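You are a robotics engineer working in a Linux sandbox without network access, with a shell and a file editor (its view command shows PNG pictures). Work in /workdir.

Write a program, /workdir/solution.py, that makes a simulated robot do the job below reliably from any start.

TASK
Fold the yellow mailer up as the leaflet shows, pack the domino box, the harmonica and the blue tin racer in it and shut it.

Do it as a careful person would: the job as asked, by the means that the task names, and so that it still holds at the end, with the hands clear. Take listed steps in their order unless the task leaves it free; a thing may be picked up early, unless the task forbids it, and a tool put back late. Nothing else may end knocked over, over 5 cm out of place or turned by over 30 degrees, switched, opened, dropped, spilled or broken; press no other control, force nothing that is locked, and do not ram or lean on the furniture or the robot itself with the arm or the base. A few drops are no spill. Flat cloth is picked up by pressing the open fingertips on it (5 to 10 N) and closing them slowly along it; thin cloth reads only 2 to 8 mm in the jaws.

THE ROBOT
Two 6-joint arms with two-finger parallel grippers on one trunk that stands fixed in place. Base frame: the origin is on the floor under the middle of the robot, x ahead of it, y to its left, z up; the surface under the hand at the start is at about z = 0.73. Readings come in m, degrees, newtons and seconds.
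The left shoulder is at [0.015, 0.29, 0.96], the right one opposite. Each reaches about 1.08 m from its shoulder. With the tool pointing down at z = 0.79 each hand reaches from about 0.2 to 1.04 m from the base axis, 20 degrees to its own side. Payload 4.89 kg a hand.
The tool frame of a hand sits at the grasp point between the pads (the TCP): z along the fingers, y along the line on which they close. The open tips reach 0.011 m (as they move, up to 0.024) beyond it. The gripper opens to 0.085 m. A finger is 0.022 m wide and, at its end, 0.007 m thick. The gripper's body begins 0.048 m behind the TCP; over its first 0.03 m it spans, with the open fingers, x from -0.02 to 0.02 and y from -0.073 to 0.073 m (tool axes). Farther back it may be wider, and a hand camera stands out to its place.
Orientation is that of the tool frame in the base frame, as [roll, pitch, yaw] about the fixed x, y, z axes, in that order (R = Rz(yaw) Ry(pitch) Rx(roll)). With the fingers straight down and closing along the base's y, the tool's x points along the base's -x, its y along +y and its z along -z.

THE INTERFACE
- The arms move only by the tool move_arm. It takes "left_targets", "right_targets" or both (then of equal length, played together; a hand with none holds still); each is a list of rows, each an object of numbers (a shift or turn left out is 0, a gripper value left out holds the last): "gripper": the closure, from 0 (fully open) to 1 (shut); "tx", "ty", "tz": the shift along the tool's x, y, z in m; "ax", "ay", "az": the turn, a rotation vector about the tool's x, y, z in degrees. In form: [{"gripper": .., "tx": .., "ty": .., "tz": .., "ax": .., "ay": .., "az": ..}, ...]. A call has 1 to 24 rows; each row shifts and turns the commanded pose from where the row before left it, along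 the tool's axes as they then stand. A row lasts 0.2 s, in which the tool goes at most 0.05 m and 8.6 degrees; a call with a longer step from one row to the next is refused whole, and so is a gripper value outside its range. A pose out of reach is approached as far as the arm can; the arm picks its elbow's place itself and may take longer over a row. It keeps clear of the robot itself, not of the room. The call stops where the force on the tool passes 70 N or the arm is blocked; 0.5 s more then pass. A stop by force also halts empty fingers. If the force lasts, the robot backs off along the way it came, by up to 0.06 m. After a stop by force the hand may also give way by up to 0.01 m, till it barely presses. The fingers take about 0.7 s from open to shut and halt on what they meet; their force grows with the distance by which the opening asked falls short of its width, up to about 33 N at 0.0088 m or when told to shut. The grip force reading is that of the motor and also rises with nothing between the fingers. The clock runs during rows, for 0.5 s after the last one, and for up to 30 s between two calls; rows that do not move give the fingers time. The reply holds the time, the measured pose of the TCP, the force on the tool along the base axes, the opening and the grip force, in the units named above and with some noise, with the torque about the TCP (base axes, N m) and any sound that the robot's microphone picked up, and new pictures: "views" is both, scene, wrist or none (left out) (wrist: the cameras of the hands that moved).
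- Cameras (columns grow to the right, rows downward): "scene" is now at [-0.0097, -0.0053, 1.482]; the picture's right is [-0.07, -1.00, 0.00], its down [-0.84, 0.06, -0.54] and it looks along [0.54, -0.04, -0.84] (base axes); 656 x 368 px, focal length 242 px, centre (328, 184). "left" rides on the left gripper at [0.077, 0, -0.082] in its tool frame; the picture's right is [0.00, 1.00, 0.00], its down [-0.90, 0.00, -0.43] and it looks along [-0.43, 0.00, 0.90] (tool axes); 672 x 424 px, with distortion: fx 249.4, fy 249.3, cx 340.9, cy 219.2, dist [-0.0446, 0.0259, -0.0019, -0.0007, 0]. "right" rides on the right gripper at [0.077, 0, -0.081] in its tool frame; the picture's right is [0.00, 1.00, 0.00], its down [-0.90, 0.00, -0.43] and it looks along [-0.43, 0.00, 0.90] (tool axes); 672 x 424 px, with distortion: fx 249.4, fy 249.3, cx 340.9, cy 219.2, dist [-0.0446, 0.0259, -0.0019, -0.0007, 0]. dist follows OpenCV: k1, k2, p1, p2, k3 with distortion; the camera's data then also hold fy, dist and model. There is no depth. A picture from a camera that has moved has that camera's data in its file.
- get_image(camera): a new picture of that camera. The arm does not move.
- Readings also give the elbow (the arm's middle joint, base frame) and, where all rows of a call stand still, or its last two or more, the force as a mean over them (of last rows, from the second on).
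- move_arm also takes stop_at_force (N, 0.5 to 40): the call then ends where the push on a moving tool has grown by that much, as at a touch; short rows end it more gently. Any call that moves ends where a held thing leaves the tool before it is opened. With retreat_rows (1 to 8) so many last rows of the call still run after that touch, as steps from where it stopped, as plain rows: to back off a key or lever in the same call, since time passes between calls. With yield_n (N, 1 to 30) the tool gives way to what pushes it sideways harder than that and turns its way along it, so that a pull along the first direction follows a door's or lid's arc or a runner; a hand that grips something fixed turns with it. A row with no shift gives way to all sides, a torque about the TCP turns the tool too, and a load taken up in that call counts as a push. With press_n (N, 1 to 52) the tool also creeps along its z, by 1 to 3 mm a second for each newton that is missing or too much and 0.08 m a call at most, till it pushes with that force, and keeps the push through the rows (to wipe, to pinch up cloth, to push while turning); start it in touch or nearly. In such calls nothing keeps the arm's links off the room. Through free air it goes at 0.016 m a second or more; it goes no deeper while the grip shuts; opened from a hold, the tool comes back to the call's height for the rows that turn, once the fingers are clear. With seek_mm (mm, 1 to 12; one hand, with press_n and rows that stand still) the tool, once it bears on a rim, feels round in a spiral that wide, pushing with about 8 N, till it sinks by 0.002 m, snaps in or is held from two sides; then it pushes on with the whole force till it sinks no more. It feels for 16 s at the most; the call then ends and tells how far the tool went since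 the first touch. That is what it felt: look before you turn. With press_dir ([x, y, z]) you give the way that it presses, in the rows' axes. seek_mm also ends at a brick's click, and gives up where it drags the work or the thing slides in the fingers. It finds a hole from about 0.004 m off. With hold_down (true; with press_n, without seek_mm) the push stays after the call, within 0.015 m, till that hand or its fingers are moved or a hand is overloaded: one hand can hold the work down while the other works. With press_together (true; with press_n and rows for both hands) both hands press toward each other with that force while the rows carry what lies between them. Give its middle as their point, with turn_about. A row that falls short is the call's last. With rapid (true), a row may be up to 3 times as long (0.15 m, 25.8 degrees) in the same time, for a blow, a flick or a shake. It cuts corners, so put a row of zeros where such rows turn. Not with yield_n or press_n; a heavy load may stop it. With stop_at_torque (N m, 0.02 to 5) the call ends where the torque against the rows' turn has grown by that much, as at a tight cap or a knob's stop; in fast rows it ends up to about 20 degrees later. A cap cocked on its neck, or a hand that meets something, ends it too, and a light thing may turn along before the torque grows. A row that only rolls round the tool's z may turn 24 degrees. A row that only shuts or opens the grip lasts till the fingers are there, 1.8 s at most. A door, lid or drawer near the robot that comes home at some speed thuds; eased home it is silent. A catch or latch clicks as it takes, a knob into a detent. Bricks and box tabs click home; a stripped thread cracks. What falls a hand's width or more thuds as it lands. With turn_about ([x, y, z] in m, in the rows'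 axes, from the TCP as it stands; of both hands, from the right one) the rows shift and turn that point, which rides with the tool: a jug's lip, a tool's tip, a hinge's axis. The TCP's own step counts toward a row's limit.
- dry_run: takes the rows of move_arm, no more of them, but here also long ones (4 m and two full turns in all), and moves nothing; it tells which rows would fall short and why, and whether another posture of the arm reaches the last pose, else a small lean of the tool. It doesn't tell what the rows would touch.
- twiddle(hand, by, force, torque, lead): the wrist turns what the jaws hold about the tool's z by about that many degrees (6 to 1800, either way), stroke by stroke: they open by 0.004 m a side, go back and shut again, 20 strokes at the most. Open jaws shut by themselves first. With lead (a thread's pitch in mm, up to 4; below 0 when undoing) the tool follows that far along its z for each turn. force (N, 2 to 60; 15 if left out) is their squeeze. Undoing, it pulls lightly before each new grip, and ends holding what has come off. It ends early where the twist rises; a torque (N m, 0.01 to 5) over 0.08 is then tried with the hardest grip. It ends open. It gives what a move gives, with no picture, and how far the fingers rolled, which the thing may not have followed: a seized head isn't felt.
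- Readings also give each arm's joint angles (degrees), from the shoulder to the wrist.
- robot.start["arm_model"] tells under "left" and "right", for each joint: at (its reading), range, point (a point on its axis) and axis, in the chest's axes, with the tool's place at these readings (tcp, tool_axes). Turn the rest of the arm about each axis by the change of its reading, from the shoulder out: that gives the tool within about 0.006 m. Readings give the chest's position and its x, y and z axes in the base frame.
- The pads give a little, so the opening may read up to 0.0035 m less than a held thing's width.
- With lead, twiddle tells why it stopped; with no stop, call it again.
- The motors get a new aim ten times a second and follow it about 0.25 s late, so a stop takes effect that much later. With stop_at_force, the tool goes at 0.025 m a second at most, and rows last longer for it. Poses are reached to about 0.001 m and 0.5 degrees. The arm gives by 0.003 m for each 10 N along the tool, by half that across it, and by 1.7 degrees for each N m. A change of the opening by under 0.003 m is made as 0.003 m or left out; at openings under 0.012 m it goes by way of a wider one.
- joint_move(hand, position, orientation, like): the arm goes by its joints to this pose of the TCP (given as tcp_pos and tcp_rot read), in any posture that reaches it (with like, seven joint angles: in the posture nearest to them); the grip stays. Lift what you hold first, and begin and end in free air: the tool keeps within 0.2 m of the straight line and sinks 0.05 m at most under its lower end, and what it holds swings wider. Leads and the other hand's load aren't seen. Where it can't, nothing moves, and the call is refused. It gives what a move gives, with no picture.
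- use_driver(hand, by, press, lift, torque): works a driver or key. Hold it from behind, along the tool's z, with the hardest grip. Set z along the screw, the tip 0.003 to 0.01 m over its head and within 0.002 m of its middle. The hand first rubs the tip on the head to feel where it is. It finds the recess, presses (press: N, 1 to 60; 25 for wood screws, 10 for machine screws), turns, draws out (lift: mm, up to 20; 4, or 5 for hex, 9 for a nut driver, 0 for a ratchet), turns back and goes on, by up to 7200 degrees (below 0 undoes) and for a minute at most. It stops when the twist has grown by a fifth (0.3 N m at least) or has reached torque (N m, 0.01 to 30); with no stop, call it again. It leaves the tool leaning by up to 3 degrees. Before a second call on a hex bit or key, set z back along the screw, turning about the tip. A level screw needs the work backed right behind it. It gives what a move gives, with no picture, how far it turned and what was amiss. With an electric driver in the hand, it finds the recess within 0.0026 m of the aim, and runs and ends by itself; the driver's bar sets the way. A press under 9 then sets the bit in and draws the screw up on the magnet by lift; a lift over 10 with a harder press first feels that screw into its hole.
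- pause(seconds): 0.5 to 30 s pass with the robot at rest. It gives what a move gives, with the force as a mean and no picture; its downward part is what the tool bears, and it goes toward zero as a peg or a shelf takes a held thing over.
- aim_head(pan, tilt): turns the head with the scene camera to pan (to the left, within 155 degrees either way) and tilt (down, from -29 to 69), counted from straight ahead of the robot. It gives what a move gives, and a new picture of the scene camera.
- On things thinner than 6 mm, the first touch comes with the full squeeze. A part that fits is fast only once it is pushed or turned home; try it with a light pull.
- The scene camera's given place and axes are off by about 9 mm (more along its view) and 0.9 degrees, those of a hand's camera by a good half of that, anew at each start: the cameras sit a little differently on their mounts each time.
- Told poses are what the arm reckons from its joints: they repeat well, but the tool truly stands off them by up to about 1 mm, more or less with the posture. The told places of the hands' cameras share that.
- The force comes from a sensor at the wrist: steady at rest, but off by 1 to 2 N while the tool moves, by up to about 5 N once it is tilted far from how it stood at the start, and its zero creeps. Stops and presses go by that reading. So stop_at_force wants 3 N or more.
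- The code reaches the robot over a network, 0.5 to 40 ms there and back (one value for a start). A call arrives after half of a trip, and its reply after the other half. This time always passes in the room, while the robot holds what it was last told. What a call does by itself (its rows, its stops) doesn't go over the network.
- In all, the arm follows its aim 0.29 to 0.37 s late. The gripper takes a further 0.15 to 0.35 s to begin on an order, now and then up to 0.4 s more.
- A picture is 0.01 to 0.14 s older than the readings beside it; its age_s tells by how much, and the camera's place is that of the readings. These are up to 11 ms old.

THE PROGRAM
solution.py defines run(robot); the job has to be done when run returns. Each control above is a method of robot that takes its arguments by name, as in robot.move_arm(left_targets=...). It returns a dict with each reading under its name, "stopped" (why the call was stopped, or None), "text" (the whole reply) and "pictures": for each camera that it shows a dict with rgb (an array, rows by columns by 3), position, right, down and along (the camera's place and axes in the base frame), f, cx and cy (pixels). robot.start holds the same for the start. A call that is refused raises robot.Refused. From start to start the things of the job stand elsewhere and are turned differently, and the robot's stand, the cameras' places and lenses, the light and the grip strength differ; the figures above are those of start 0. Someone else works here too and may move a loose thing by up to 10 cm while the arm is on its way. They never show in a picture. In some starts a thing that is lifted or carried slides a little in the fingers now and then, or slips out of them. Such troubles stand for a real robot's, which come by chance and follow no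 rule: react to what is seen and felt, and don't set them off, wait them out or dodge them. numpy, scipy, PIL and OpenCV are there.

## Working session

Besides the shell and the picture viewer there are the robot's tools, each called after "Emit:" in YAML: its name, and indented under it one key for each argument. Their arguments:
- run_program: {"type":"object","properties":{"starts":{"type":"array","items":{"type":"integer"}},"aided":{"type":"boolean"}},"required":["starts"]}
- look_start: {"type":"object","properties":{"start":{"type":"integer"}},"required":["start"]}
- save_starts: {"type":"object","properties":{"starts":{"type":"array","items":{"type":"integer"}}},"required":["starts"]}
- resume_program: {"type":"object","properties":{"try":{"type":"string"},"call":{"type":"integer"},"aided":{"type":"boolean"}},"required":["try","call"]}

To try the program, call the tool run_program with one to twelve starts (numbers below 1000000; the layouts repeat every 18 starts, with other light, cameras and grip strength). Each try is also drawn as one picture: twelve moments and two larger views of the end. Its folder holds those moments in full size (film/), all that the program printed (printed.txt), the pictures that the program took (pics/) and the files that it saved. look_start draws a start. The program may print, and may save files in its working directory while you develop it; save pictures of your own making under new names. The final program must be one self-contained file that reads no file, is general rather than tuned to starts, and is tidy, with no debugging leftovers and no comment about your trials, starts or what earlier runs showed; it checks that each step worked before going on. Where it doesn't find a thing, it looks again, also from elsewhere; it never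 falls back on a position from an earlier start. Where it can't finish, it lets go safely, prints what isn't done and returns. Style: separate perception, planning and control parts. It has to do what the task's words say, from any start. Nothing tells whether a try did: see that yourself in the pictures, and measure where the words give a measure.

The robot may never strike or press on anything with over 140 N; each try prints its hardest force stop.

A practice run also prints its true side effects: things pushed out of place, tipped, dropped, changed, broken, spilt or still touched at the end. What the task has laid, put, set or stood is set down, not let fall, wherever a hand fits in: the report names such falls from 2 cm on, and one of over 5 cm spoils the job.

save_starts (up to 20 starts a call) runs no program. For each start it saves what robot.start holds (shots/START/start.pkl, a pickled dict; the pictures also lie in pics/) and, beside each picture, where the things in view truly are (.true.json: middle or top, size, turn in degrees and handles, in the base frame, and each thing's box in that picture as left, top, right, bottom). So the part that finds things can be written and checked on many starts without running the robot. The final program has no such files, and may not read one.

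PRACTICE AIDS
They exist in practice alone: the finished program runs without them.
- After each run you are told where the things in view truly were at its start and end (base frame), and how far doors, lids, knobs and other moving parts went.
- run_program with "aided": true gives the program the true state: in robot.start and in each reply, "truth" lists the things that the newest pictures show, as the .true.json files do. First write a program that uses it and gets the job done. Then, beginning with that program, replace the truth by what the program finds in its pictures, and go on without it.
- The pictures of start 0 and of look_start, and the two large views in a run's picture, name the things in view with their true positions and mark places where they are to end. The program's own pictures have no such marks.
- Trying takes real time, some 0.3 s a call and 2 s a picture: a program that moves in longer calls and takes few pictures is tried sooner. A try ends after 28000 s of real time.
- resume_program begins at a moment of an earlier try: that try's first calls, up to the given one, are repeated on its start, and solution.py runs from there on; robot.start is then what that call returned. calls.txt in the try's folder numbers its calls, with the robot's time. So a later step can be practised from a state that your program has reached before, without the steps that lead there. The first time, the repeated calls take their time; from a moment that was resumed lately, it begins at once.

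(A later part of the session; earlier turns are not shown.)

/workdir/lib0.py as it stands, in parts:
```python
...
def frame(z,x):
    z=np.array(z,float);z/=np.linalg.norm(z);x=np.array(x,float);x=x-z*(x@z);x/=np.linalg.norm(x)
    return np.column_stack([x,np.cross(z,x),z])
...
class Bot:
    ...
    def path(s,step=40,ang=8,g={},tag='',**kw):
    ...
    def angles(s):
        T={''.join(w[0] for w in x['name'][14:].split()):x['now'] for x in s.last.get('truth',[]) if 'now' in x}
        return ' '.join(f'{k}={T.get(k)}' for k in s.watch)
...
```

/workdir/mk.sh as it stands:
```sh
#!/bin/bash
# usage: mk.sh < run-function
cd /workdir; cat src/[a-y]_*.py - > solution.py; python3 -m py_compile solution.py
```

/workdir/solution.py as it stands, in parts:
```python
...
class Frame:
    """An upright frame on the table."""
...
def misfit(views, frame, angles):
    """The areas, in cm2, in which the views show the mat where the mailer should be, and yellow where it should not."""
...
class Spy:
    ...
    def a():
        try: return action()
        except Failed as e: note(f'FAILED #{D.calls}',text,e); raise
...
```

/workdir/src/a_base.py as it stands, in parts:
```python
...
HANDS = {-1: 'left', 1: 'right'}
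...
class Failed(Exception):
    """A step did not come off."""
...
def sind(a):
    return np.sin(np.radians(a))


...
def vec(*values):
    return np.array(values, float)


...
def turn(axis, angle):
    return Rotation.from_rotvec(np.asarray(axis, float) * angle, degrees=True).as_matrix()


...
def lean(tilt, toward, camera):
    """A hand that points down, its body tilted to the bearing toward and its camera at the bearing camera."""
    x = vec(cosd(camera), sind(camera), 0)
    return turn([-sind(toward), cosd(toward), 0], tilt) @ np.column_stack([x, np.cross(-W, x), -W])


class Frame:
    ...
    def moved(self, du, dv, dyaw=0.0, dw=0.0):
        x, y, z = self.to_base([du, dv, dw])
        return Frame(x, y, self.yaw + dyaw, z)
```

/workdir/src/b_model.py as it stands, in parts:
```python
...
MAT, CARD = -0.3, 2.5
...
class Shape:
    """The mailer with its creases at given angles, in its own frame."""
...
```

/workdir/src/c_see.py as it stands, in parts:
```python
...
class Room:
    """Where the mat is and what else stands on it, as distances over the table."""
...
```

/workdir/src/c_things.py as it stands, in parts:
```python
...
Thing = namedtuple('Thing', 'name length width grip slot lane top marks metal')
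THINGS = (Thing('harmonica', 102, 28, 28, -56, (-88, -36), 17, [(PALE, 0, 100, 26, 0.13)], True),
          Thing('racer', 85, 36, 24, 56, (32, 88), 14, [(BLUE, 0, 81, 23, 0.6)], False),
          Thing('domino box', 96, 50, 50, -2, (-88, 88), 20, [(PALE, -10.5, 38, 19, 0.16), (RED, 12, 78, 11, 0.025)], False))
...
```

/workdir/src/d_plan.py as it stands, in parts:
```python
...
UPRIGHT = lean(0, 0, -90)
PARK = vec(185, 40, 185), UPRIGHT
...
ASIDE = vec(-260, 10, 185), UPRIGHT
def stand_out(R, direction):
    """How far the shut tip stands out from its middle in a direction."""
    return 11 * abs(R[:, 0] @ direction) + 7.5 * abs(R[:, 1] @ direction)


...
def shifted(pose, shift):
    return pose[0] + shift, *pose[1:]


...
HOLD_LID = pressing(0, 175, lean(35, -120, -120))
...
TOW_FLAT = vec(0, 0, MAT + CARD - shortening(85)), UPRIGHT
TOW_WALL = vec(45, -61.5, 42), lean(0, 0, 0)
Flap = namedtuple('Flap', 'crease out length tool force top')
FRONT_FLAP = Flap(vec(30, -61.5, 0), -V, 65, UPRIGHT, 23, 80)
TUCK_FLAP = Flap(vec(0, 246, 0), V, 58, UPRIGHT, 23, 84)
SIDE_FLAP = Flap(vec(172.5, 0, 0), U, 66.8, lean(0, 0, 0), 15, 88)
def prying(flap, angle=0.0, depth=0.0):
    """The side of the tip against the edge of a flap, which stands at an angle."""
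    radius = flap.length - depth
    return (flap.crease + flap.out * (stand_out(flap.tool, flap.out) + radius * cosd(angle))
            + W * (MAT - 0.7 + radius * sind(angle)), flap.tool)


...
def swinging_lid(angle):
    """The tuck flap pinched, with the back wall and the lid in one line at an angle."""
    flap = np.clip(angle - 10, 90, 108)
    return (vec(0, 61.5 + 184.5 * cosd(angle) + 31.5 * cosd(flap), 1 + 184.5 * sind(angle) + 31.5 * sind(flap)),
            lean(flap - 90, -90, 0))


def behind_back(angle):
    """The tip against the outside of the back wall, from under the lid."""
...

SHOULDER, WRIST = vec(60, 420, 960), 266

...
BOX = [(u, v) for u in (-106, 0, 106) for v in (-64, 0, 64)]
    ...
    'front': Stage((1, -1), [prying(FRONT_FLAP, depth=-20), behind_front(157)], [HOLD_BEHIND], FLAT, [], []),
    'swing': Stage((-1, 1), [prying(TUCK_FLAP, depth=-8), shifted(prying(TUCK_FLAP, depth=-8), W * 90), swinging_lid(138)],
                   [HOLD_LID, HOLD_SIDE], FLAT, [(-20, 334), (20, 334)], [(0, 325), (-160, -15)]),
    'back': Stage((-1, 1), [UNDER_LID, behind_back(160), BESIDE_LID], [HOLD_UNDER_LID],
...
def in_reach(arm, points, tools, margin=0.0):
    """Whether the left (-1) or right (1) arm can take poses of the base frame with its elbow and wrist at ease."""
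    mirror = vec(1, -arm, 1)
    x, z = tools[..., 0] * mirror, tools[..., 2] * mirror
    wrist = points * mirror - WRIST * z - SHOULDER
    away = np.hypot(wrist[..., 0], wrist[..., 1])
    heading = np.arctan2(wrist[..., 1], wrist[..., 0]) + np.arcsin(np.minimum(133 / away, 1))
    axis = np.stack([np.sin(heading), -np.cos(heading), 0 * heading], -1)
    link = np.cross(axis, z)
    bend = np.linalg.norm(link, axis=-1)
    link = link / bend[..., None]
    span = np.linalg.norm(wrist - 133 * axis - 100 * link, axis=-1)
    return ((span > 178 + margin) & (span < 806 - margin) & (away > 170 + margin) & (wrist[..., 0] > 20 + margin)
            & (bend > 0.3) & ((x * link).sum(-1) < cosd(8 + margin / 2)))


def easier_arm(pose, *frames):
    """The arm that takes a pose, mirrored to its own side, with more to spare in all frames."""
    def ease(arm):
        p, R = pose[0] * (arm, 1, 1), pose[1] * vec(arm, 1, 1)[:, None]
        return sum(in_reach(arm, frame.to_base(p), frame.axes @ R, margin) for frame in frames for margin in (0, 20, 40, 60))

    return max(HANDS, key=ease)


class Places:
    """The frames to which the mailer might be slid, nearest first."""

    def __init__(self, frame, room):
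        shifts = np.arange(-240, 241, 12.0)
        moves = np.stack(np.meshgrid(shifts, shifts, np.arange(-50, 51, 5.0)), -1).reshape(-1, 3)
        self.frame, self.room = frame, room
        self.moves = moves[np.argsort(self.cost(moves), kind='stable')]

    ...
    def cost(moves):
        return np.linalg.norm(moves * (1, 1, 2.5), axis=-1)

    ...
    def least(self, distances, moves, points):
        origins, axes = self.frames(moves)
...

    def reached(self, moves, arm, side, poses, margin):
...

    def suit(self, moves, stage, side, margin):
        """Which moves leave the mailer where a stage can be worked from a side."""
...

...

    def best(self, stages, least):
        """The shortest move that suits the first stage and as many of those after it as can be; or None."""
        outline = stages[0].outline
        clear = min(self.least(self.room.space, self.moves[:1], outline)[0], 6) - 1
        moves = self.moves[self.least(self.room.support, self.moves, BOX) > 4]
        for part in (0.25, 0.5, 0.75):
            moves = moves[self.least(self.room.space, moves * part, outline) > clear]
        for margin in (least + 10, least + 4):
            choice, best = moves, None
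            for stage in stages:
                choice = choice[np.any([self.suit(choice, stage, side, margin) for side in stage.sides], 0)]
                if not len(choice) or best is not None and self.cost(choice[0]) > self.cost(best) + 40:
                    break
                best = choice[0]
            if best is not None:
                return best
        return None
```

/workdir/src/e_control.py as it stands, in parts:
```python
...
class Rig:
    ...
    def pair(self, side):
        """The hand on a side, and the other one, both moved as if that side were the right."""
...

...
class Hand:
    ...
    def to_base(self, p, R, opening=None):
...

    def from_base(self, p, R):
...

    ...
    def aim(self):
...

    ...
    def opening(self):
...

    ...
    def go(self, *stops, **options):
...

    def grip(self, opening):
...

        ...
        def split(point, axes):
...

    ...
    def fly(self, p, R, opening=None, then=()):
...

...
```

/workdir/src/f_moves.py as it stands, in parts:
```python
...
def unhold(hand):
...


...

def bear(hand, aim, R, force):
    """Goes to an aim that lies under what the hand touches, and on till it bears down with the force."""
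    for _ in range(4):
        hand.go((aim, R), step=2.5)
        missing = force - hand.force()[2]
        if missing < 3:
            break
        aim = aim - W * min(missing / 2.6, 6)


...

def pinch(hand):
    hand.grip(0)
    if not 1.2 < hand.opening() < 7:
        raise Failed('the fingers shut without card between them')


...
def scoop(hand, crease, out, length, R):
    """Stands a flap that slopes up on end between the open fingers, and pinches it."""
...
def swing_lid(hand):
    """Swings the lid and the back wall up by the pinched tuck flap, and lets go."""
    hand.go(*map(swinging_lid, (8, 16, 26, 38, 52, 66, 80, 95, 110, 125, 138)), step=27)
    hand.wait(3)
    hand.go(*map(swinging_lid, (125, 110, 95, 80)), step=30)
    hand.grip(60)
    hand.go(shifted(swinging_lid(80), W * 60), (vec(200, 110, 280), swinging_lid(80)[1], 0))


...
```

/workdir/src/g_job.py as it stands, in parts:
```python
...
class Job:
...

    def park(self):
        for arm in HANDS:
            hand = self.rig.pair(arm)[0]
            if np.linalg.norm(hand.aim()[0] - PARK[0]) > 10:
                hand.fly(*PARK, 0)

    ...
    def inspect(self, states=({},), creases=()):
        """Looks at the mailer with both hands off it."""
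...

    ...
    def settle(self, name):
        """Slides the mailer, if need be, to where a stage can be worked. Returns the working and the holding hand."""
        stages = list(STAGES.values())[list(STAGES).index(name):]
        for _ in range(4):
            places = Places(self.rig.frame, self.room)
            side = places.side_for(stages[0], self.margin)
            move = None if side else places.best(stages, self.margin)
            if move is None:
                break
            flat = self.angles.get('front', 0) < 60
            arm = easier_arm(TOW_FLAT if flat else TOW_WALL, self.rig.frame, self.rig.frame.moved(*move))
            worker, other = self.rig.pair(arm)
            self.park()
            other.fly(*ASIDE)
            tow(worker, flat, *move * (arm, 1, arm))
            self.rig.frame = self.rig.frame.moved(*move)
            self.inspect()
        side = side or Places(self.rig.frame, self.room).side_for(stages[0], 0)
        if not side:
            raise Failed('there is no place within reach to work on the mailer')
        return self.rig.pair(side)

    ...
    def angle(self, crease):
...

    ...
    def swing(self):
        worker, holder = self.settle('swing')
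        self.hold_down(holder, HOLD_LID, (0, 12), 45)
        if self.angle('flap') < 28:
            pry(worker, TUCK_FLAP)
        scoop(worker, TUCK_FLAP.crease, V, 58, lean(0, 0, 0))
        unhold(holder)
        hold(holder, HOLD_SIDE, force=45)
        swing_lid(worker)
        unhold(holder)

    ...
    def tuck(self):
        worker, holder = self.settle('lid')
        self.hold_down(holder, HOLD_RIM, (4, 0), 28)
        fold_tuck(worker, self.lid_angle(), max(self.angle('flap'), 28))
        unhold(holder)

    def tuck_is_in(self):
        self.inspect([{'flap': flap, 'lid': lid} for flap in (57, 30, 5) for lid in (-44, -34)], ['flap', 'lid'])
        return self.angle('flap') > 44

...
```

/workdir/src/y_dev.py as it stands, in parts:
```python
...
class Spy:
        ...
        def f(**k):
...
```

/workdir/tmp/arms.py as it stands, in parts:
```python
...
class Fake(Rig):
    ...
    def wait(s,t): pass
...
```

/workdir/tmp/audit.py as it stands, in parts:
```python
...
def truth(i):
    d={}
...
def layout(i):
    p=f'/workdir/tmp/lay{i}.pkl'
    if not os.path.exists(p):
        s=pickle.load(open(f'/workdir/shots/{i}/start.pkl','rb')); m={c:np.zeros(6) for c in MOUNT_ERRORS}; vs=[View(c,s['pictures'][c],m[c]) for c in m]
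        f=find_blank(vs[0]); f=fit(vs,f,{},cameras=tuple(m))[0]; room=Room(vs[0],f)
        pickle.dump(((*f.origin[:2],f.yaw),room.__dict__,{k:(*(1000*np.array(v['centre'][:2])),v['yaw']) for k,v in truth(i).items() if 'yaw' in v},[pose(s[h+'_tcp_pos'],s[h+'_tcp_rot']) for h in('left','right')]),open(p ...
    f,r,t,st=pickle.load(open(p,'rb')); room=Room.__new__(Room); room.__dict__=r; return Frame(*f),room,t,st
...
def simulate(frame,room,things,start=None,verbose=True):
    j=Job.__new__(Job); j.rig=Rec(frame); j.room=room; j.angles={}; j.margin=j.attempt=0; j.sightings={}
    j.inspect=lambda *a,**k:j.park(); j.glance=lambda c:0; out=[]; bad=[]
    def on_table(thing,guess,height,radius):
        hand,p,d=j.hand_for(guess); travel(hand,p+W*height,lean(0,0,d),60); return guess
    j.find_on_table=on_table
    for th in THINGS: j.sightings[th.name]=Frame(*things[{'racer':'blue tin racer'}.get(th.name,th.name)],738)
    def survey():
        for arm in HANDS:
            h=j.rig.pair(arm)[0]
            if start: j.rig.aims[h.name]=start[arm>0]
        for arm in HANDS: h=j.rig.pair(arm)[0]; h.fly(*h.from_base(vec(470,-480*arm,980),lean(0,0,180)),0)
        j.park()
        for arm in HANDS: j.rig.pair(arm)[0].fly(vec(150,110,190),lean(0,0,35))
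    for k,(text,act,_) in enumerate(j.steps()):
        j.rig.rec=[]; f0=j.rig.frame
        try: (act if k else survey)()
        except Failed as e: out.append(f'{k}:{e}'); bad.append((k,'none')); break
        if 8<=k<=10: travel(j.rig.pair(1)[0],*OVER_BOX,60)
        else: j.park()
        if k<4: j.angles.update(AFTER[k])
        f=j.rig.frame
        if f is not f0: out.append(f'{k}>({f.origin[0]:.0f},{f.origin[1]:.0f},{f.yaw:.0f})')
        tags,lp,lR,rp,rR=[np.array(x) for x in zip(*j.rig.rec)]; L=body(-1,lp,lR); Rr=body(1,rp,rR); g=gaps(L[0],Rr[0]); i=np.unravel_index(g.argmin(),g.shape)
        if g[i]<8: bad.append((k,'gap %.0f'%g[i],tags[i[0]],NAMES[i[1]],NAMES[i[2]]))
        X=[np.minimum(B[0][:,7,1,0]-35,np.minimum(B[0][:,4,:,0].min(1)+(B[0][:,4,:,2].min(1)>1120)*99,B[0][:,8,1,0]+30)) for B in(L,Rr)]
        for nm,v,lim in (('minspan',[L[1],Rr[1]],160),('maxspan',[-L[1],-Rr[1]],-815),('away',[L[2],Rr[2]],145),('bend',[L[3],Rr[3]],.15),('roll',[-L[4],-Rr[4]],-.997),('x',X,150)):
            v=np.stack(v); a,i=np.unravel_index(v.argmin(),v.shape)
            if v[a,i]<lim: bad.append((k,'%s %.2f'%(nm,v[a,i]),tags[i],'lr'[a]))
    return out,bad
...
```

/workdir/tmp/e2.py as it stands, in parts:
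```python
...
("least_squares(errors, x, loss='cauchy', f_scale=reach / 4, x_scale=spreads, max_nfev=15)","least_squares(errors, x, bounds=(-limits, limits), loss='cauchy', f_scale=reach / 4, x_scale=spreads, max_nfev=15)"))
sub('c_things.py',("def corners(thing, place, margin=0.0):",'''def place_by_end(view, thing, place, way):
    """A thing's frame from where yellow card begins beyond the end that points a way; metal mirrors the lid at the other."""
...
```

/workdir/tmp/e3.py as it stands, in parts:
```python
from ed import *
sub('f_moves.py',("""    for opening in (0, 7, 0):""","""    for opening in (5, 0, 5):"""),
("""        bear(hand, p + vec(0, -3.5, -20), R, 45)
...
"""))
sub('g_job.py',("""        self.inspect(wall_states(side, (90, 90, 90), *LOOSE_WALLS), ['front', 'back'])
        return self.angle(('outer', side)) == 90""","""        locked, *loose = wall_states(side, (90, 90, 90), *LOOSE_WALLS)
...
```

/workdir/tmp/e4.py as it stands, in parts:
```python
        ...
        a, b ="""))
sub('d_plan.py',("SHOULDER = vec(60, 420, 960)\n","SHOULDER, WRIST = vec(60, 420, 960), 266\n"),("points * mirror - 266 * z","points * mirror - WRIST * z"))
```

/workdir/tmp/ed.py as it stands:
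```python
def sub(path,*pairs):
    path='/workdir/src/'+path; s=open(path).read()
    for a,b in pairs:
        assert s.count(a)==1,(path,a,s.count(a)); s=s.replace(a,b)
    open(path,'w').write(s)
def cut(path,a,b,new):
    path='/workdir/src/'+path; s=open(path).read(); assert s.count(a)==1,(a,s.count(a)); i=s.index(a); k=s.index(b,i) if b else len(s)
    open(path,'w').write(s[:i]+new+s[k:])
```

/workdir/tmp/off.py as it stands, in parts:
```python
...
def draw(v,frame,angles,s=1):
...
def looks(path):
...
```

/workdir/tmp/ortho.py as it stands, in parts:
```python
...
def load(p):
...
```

```bash
cd /workdir; echo "run=dev()" | ./mk.sh; cd tmp; cat > t16.py <<'E'
from off import *
import solution as S
np.set_printoptions(precision=1,suppress=True,linewidth=200)
ims=[]
for p in ('047_start41/look445','047_start51/look512','047_start37/look440'):
    fn=f'/workdir/runs/{p}.pkl'
    if not os.path.exists(fn): print('no',fn); continue
    d,vs=looks(fn); f=Frame(*d['frame']); a=d['angles']
    print(p,d['tag'],{k:round(v) for k,v in a.items() if k in('flap','lid','back')},{k:round(v) for k,v in d['true_angles'].items() if k in('flap','lid','back')})
    for flap in (57,30,5):
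        print(flap,[[misfit([v],f,{**a,'flap':flap,'lid':lid}).round(0) for v in vs] for lid in (-44,-34)])
    ims.append(np.hstack([cv2.resize(draw(v,f,{**a,'flap':d['true_angles']['flap'],'lid':d['true_angles']['lid']}),(600,380)) for v in vs]))
cv2.imwrite('a.png',np.vstack(ims))
E
python3 t16.py; cd ..; rm -f log.txt
```

```text
047_start41/look445 ['inspect', 'tuck_is_in', 'a', 'guarded'] {'back': 90, 'lid': -38, 'flap': 3} {'lid': -44, 'flap': 57, 'back': 91}
57 [[array([  0., 116.]), array([ 4., 35.]), array([1., 2.])], [array([  0., 125.]), array([ 5., 44.]), array([2., 7.])]]
30 [[array([  2., 102.]), array([ 4., 35.]), array([1., 2.])], [array([  2., 108.]), array([ 5., 44.]), array([2., 7.])]]
5 [[array([ 2., 98.]), array([ 4., 35.]), array([1., 2.])], [array([ 3., 99.]), array([ 5., 44.]), array([2., 7.])]]
047_start51/look512 ['inspect', 'tuck_is_in', 'a', 'guarded'] {'back': 89, 'lid': -35, 'flap': -3} {'lid': -42, 'flap': 57, 'back': 91}
57 [[array([  1., 108.]), array([ 3., 25.]), array([11., 29.])], [array([  1., 110.]), array([ 3., 33.]), array([ 3., 28.])]]
30 [[array([  5., 101.]), array([ 3., 25.]), array([11., 29.])], [array([  6., 104.]), array([ 3., 33.]), array([ 3., 28.])]]
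5 [[array([ 5., 97.]), array([ 3., 25.]), array([11., 29.])], [array([ 6., 98.]), array([ 3., 33.]), array([ 3., 28.])]]
047_start37/look440 ['inspect', 'tuck_is_in', 'a', 'guarded'] {'back': 89, 'lid': -36, 'flap': 1} {'flap': 57, 'lid': -43, 'back': 91}
57 [[array([  0., 102.]), array([ 2., 33.]), array([ 4., 10.])], [array([  0., 106.]), array([ 1., 41.]), array([ 0., 12.])]]
30 [[array([  7., 102.]), array([ 3., 33.]), array([ 4., 10.])], [array([  8., 102.]), array([ 2., 41.]), array([ 0., 12.])]]
5 [[array([  7., 102.]), array([ 3., 33.]), array([ 4., 10.])], [array([  8., 102.]), array([ 3., 41.]), array([ 0., 12.])]]
```

View /workdir/tmp/a.png

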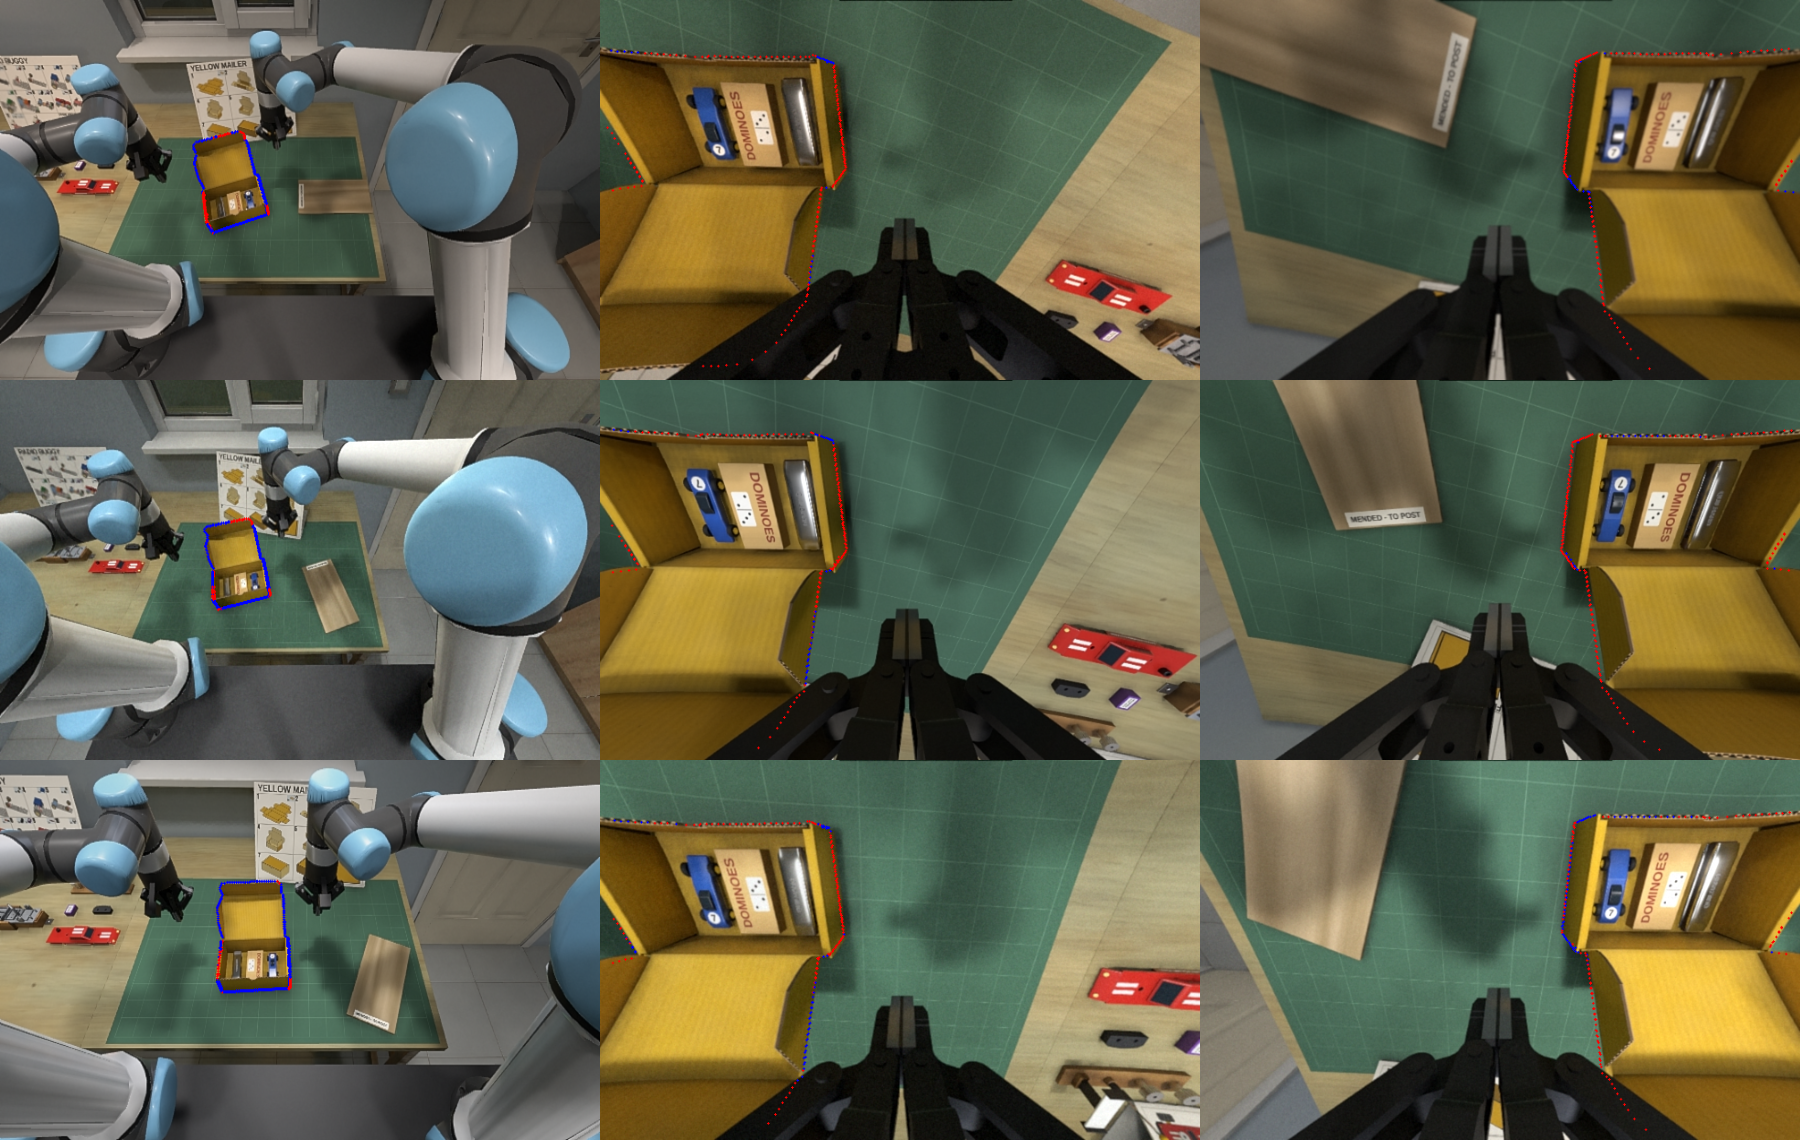

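```bash
cd /workdir/tmp; sed -i "s/if 'yaw' in v}/if 'yaw' in v and 'centre' in v}/" audit.py; rm -f lay[0-9]*.pkl; python3 - <<'E'
from off import *
t=truth(5)
for k,v in t.items():
    if 'yellow mailer ' not in k: print(k,{a:b for a,b in v.items() if a not in('name','box')})
for i in range(18):
    t=truth(i)
    print(i,[(k[:8],np.round(v['centre'],2).tolist(),round(v.get('yaw',0))) for k,v in t.items() if ('leaflet' in k or 'board' in k or 'mat' in k.split() or k=='yellow mailer') and 'centre' in v])
E
time python3 audit.py
```

```text
yellow mailer {'centre': [0.409, 0.246, 0.731], 'size': [0.206, 0.123, 0.003], 'yaw': -53.0, 'tilt': 0, 'foot_top_z': [0.73, 0.733]}
domino box {'centre': [0.51, -0.055, 0.748], 'size': [0.096, 0.05, 0.02], 'yaw': -177.0, 'tilt': 0, 'foot_top_z': [0.738, 0.758]}
harmonica {'centre': [0.511, -0.225, 0.748], 'size': [0.102, 0.028, 0.021], 'yaw': -176.0, 'tilt': 0, 'foot_top_z': [0.738, 0.759]}
blue tin racer {'centre': [0.51, -0.145, 0.748], 'size': [0.085, 0.036, 0.02], 'yaw': 174.0, 'tilt': 0, 'foot_top_z': [0.738, 0.758]}
posting board {'centre': [0.51, -0.125, 0.734], 'size': [0.14, 0.28, 0.008], 'yaw': -180.0, 'tilt': 0, 'foot_top_z': [0.73, 0.738]}
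0 [('yellow m', [0.38, 0.15, 0.73], -102), ('posting ', [0.57, -0.25, 0.73], 71), ('mailer l', [0.84, 0.21, 0.86], -107)]
1 [('yellow m', [0.38, 0.09, 0.73], -67), ('mailer l', [0.88, -0.06, 0.86], -94)]
2 [('yellow m', [0.41, 0.2, 0.73], -100), ('posting ', [0.61, -0.16, 0.73], 59), ('mailer l', [0.9, 0.17, 0.86], -87)]
3 [('yellow m', [0.44, 0.2, 0.73], -104), ('posting ', [0.62, -0.19, 0.73], -67), ('mailer l', [0.9, 0.17, 0.86], -80)]
4 [('yellow m', [0.52, 0.15, 0.73], -83), ('posting ', [0.65, -0.2, 0.73], 122)]
5 [('yellow m', [0.41, 0.25, 0.73], -53), ('posting ', [0.51, -0.12, 0.73], -180)]
6 [('yellow m', [0.46, 0.1, 0.73], -93)]
7 [('yellow m', [0.42, 0.04, 0.73], -75), ('posting ', [0.53, -0.33, 0.73], 103), ('mailer l', [0.9, 0.1, 0.86], -86)]
8 [('yellow m', [0.42, 0.09, 0.73], -80), ('posting ', [0.58, -0.26, 0.73], -74)]
9 [('yellow m', [0.36, 0.11, 0.73], -83), ('mailer l', [0.84, -0.04, 0.86], -104), ('posting ', [0.39, -0.28, 0.73], 98)]
10 [('yellow m', [0.39, 0.2, 0.73], -102), ('posting ', [0.61, -0.16, 0.73], -93), ('mailer l', [0.93, 0.19, 0.86], -100)]
11 [('yellow m', [0.43, 0.1, 0.73], -99), ('posting ', [0.6, -0.28, 0.73], -110)]
12 [('yellow m', [0.5, 0.19, 0.73], -91), ('mailer l', [0.96, 0.24, 0.86], -105), ('posting ', [0.49, -0.18, 0.73], 90)]
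13 [('yellow m', [0.41, 0.19, 0.73], -68), ('posting ', [0.54, -0.18, 0.73], -67), ('mailer l', [0.9, 0.06, 0.86], -104)]
14 [('yellow m', [0.44, 0.21, 0.73], -91), ('posting ', [0.61, -0.17, 0.73], -58), ('mailer l', [0.9, 0.21, 0.86], -85)]
15 [('yellow m', [0.35, 0.2, 0.73], -74), ('posting ', [0.43, -0.12, 0.73], 108), ('mailer l', [0.83, 0.18, 0.86], -103)]
16 [('yellow m', [0.69, 0.22, 0.73], -130), ('mailer l', [0.97, -0.27, 0.86], -124), ('posting ', [0.52, -0.14, 0.73], -147)]
17 [('yellow m', [0.42, 0.1, 0.73], -89), ('posting ', [0.52, -0.21, 0.73], -91)]
0 (381,152,-102) 2>(384,163,-117) 0s
      ! 2 gap -19 swing_lid:2 upper w3
      ! 3 gap 6 push_back:5 fing grip
      ! 4 x 83.46 push_ear:3 r
      ! 12 x 134.50 hold:3 r
      ! 13 x 134.50 hold:3 r
      ! 14 x 134.50 hold:3 r
1 (377,96,-67) 4>(399,106,-57) 5>(429,126,-87) 1s
      ! 3 gap 6 push_back:5 fing grip
2 (405,199,-100) 0s
      ! 2 x 135.49 swing_lid:2 l
      ! 3 gap 6 push_back:5 fing grip
3 (434,201,-104) 0s
      ! 3 gap 6 push_back:5 fing grip
4 (518,147,-84) 2>(494,145,-94) 0s
      ! 3 gap 6 push_back:5 fing grip
5 (407,249,-53) 4>(431,297,-73) 11>(460,243,-73) 1s
      ! 3 gap 6 push_back:5 fing grip
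6 (450,102,-93) 0s
      ! 3 gap 6 push_back:5 fing grip
7 (412,45,-75) 5>(424,48,-90) 1s
      ! 3 gap 6 push_back:5 fing grip
8 (424,93,-80) 5>(424,93,-90) 1s
      ! 3 gap 6 push_back:5 fing grip
9 (360,115,-83) 5>(370,129,-93) 1s
      ! 2 x 113.87 swing_lid:2 l
      ! 3 gap 6 push_back:5 fing grip
      ! 5 minspan 155.01 push_ear:3 l
      ! 8 gap -79 on_table:1 w2 w2
      ! 9 gap -42 pack:1 w3 w3
      ! 14 x 146.78 shut_lid:7 l
10 (396,203,-102) 0s
      ! 2 x 126.15 swing_lid:2 l
      ! 3 gap 6 push_back:5 fing grip
11 (429,98,-99) 4>(443,108,-94) 1s
      ! 3 gap 6 push_back:5 fing grip
12 (502,194,-91) 0s
      ! 3 gap 6 push_back:5 fing grip
13 (405,188,-69) 5>(416,192,-84) 1s
      ! 3 gap 6 push_back:5 fing grip
      ! 5 minspan 158.67 push_ear:3 l
14 (439,214,-91) 0s
      ! 3 gap 6 push_back:5 fing grip
15 (346,203,-74) 4>(406,257,-84) 11>(432,236,-79) 1s
      ! 2 x 95.75 swing_lid:2 l
      ! 3 gap 6 push_back:5 fing grip
16 (688,219,-130) 2>(688,219,-160) 3>(699,223,-140) 5>(690,215,-110) 8>(678,181,-110) 11>(631,122,-65) 1s
      ! 2 gap -34 unhold:2 fore w3
      ! 2 maxspan -837.42 swing_lid:6 l
      ! 3 gap 6 push_back:5 grip fing
17 (414,98,-88) 2>(388,169,-88) 0s
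      ! 2 x 126.00 swing_lid:2 l
      ! 3 gap 6 push_back:5 fing grip
      ! 5 minspan 153.92 push_ear:3 l
real	0m26.761s
user	0m31.129s
sys	0m0.592s
```

```bash
cd /workdir/tmp; cat > t17.py <<'E'
from audit import *
def show(room,f,t):
    im=np.dstack([np.uint8(room.space<1)*255,np.uint8(room.support>0)*120,np.zeros(room.space.shape,np.uint8)]).copy()
    px=lambda p: np.int32((np.asarray(p)-room.corner)[...,1::-1]/4)
    for sl in Shape({}).slabs: cv2.polylines(im,[px(f.to_base(sl))],True,(0,255,255))
    for k,v in t.items():
        if 'board' in k: cv2.polylines(im,[px(Frame(*v).to_base([(-70,-140,0),(70,-140,0),(70,140,0),(-70,140,0)]))],True,(0,0,255))
        if 'leaf' in k: cv2.polylines(im,[px(Frame(*v).to_base([(-140,-40,0),(140,-40,0),(140,40,0),(-140,40,0)]))],True,(255,255,255))
    cv2.circle(im,tuple(px([60,290,0])),15,(255,255,255)); cv2.circle(im,tuple(px([60,-290,0])),15,(255,255,255))
    return im[::-1,::-1]
ims=[show(layout(i)[1],layout(i)[0],layout(i)[2]) for i in range(18)]
for r,i in (('047_start51',15),('047_start52',16)):
    s=pickle.load(open(sorted(glob.glob(f'/workdir/runs/{r}/state*.pkl'))[1],'rb')); room=Room.__new__(Room); room.__dict__={k:np.float32(v) for k,v in s['room'].items()}
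    ims.append(show(room,Frame(*s['frame']),layout(i)[2]))
cv2.imwrite('a.png',np.vstack([np.hstack(ims[i:i+5]) for i in range(0,20,5)]))
print({k:v for k,v in truth(0).items() if 'leaf' in k})
E
python3 t17.py
```

```text
{'mailer leaflet': {'name': 'mailer leaflet', 'centre': [0.843, 0.21, 0.863], 'size': [0.42, 0.193, 0.265], 'yaw': -107.0, 'tilt': 0, 'foot_top_z': [0.73, 0.995], 'box': [237, 240, 524, 437]}}
```

View /workdir/tmp/a.png

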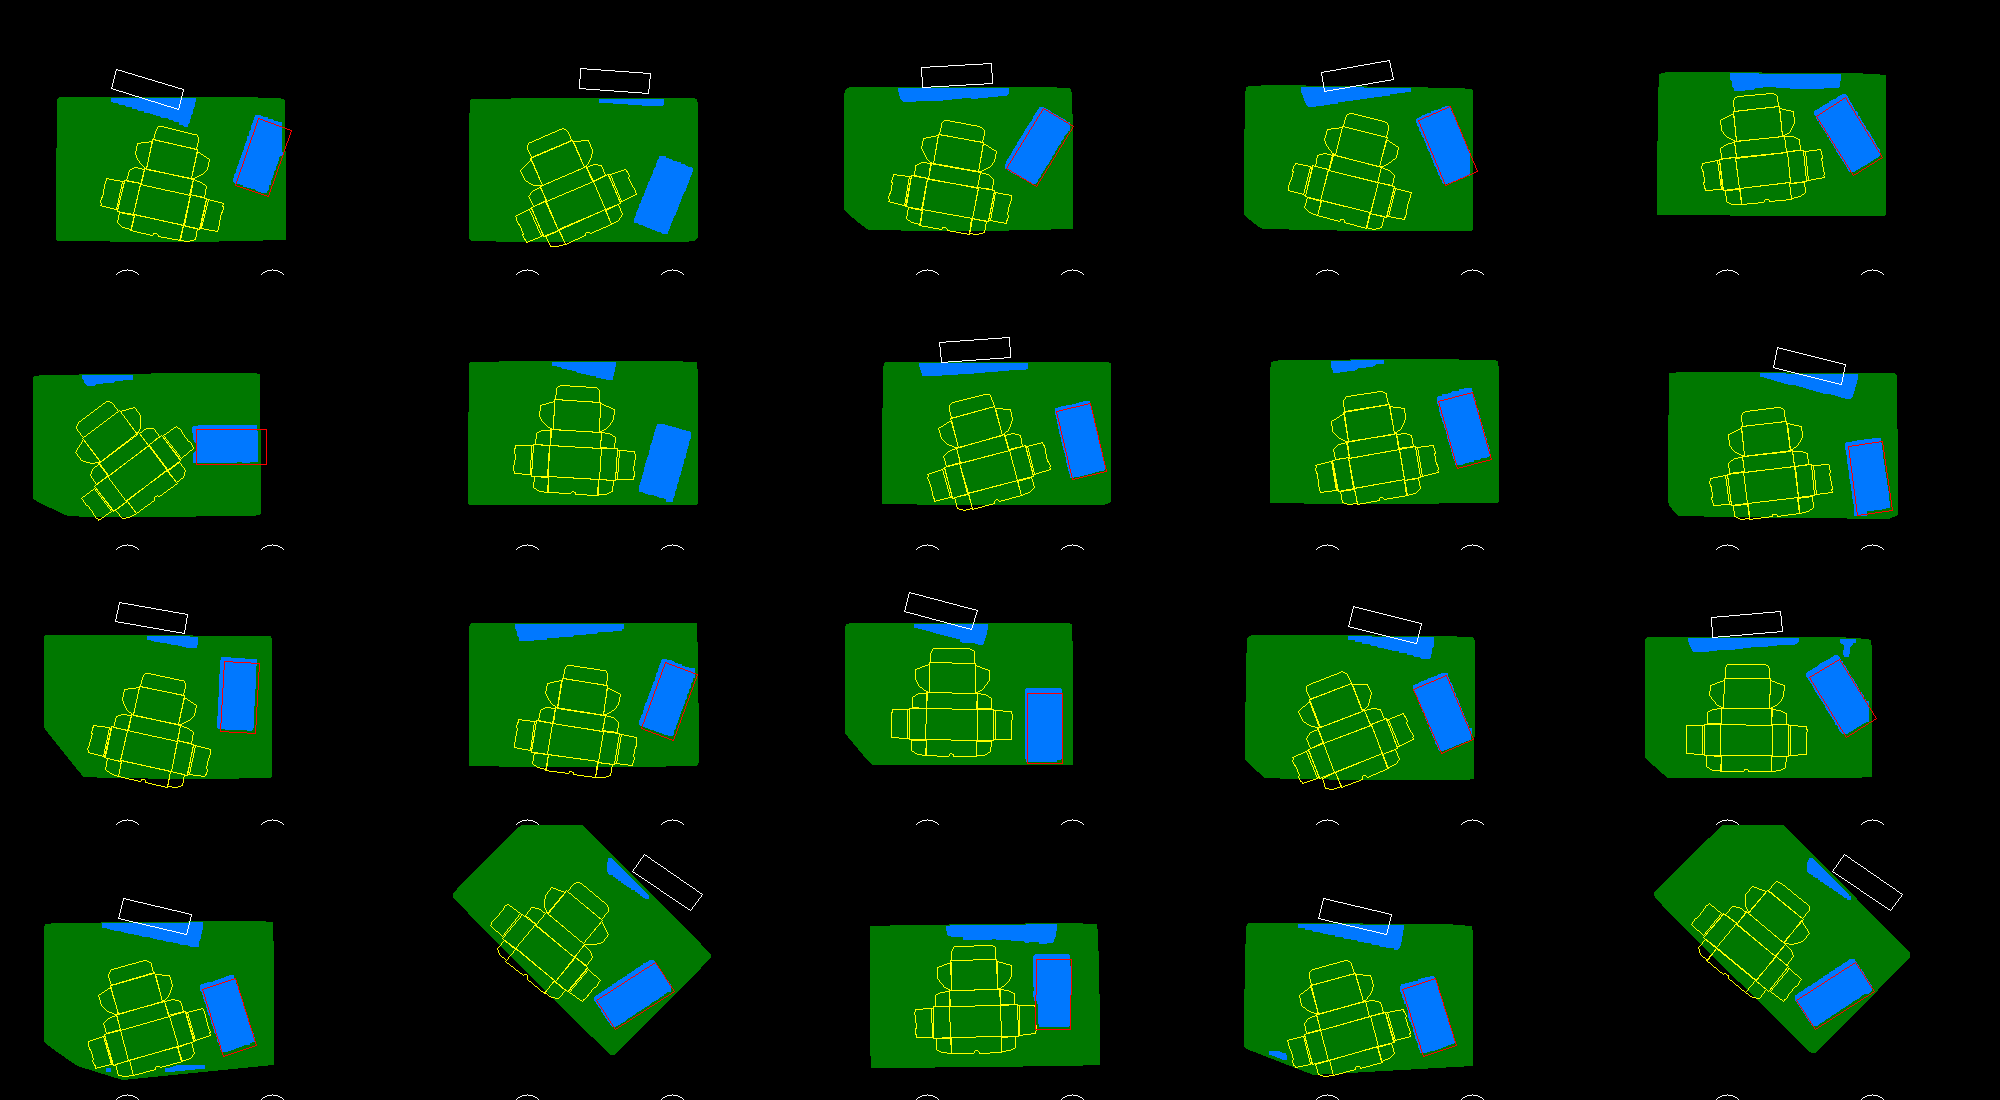

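```bash
cd /workdir/tmp; cat > e5.py <<'E'
from ed import *
sub('c_things.py',("28, -56, (-88, -36)","28, -60, (-88, -33)"),("24, 56, (32, 88)","24, 59, (32, 88)"))
sub('d_plan.py',
("""TUCK_FLAP = Flap(vec(0, 246, 0), V, 58, UPRIGHT, 23, 84)""","""TUCK_FLAP = Flap(vec(0, 246, 0), V, 58, lean(20, 0, -90), 23, 84)"""),
("""            + W * (MAT - 0.7 + radius * sind(angle)), flap.tool)""","""            + W * (MAT - 0.7 + stand_out(flap.tool, W) + radius * sind(angle)), flap.tool)"""),
("""            lean(flap - 90, -90, 0))


def behind_back""","""            turn(U, flap - 90) @ lean(20, 0, 0))


CLEAR_OF_LID = vec(200, 60, 260), swinging_lid(80)[1]


def behind_back"""),
("SHOULDER, WRIST = vec(60, 420, 960), 266","SHOULDER, OTHER_ARM, WRIST = vec(60, 420, 960), vec(70, -290), 266"),
("W * 90), swinging_lid(138)],\n                   [HOLD_LID","W * 90), swinging_lid(138),\n                            CLEAR_OF_LID], [HOLD_LID"),
('''with its elbow and wrist at ease."""''','''at ease, and clear of the trunk and the other arm."""'''),
("""    wrist = points * mirror - WRIST * z - SHOULDER
""","""    wrist = points * mirror - WRIST * z
    clear = np.min([points[..., 0] - 195, wrist[..., 0] - 165, np.linalg.norm(wrist[..., :2] - OTHER_ARM, axis=-1) - 260], 0)
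    wrist = wrist - SHOULDER
"""),
("(wrist[..., 0] > 20 + margin)","(clear > margin)"),
)
cut('d_plan.py','def easier_arm','class Places','')
cut('d_plan.py','    def best(',None,'''    def best(self, stages, tow, least):
        """The shortest move that suits the first stage and as many of those after it as can be, and the arm to make it."""
        outline = stages[0].outline
        clear = min(self.least(self.room.space, self.moves[:1], outline)[0], 6) - 1
        moves = self.moves[self.least(self.room.support, self.moves, BOX) > 4]
        for part in (0.25, 0.5, 0.75):
            moves = moves[self.least(self.room.space, moves * part, outline) > clear]
        for margin in (least + 10, least + 4):
            choice, best = moves[np.any([self.towed(moves, arm, tow, 0) for arm in HANDS], 0)], None
            for stage in stages:
                choice = choice[np.any([self.suit(choice, stage, side, margin) for side in stage.sides], 0)]
                if not len(choice) or best is not None and self.cost(choice[0]) > self.cost(best) + 40:
                    break
                best = choice[0]
            if best is not None:
                return best, max(HANDS, key=lambda arm: sum(self.towed(best[None], arm, tow, spare)[0] for spare in (0, 20, 40, 60)))
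        return None, None

    def towed(self, moves, arm, tow, margin):
        """Which moves an arm can make from the pose in which it takes hold of the mailer."""
        return np.all([self.reached(moves * part, arm, arm, [tow, shifted(tow, W * 100)], margin) for part in (0, 1)], 0)
''')
sub('f_moves.py',
("(vec(200, 110, 280), swinging_lid(80)[1], 0))","(*CLEAR_OF_LID, 0))"),
("""def pinch(hand):
    hand.grip(0)
    if not 1.2 < hand.opening() < 7:
        raise Failed('the fingers shut without card between them')
""","""def check_pinch(hand):
    if not 1.2 < hand.opening() < 7:
        raise Failed('there is no card between the fingers')


def pinch(hand):
    hand.grip(0)
    check_pinch(hand)
"""),
("""    hand.wait(3)
    hand.go(*map(at, np.linspace(104""","""    hand.wait(3)
    check_pinch(hand)
    hand.go(*map(at, np.linspace(104"""),
)
sub('g_job.py',
("""        for arm in HANDS:
            hand = self.rig.pair(arm)[0]
            if np.linalg.norm(hand.aim()[0] - PARK[0]) > 10:
                hand.fly(*PARK, 0)
""","""        for hand in self.hands():
            if np.linalg.norm(hand.aim()[0] - PARK[0]) > 10:
                hand.fly(*PARK, 0)
"""),
("""    def park(self):
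""","""    def hands(self):
        \"\"\"Both hands, each in the frame of its own side; the one that reaches farther across comes first.\"\"\"
        return sorted((self.rig.pair(arm)[0] for arm in HANDS), key=lambda hand: hand.aim()[0][0])

    def park(self):
"""),
("""        for arm in HANDS:
            hand = self.rig.pair(arm)[0]
            hand.fly(*hand.from_base(vec(470, -480 * arm, 980), lean(0, 0, 180)), 0)
""","""        for hand in self.hands():
            retire(hand)
"""),
("""            move = None if side else places.best(stages, self.margin)
            if move is None:
                break
            flat = self.angles.get('front', 0) < 60
            arm = easier_arm(TOW_FLAT if flat else TOW_WALL, self.rig.frame, self.rig.frame.moved(*move))
            worker, other = self.rig.pair(arm)
            self.park()
            other.fly(*ASIDE)
""","""            flat = self.angle('front') < 60
            move, arm = (None, None) if side else places.best(stages, TOW_FLAT if flat else TOW_WALL, self.margin)
            if move is None:
                break
            worker, other = self.rig.pair(arm)
            self.park()
            retire(other)
"""),
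("scoop(worker, TUCK_FLAP.crease, V, 58, lean(0, 0, 0))","scoop(worker, TUCK_FLAP.crease, V, 58, swinging_lid(0)[1])"),
("""max(self.angle('flap'), 28))
        unhold(holder)
""","""max(self.angle('flap'), 28))
        self.angles['flap'] = 57
        unhold(holder)
"""),
("""        self.inspect([{'flap': flap, 'lid': lid} for flap in (57, 30, 5) for lid in (-44, -34)], ['flap', 'lid'])
""","""        self.inspect([{'lid': lid} for lid in (-44, -34)], ['flap', 'lid'])
"""),
)
sub('f_moves.py',("def bear(hand",'''def retire(hand):
    """Takes a hand out to its own side of the robot."""
    hand.fly(*hand.from_base(vec(470, -480 * hand.arm, 980), lean(0, 0, 180)), 0)


def bear(hand'''))
E
python3 e5.py
python3 - <<'E'
s=open('audit.py').read()
s=s.replace("X=[np.minimum(B[0][:,7,1,0]-35,np.minimum(B[0][:,4,:,0].min(1)+(B[0][:,4,:,2].min(1)>1120)*99,B[0][:,8,1,0]+30)) for B in(L,Rr)]","X=[np.minimum(B[0][:,7,1,0]-30,np.minimum(B[0][:,4,1,0],B[0][:,8,1,0]+30)) for B in(L,Rr)]").replace("('x',X,150)","('x',X,160)").replace("g[i]<8","g[i]<5")
s=s.replace("for arm in HANDS: h=j.rig.pair(arm)[0]; h.fly(*h.from_base(vec(470,-480*arm,980),lean(0,0,180)),0)","for h in j.hands(): retire(h)")
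open('audit.py','w').write(s)
E
python3 audit.py
```

```text
0 (381,152,-102) 1>(390,137,-77) 5>(414,143,-87) 1s
1 (377,96,-67) 4>(399,106,-57) 5>(429,126,-87) 1s
2 (405,199,-100) 1>(433,219,-60) 5>(427,229,-80) 1s
3 (434,201,-104) 1>(437,163,-89) 1s
4 (518,147,-84) 2>(494,145,-94) 1s
5 (407,249,-53) 2>(407,249,-43) 4>(431,292,-73) 11>(433,243,-78) 1s
6 (450,102,-93) 0s
7 (412,45,-75) 5>(424,48,-90) 1s
8 (424,93,-80) 5>(424,93,-90) 1s
9 (360,115,-83) 5>(370,129,-93) 8:it lies out of reach 0s
      ! 5 minspan 155.01 push_ear:3 l
      ! 8 none
10 (396,203,-102) 1>(471,211,-77) 1s
11 (429,98,-99) 4>(443,108,-94) 1s
12 (502,194,-91) 0s
13 (405,188,-69) 5>(416,192,-84) 1s
      ! 5 minspan 158.67 push_ear:3 l
14 (439,214,-91) 1>(451,190,-86) 1s
15 (346,203,-74) 1>(389,227,-49) 4>(435,267,-74) 11>(430,240,-79) 1s
      ! 5 minspan 154.37 push_ear:3 l
16 (688,219,-130) 5>(690,202,-110) 8>(670,183,-110) 11>(631,108,-65) 1s
17 (414,98,-88) 2>(401,121,-78) 5>(411,135,-88) 1s
```

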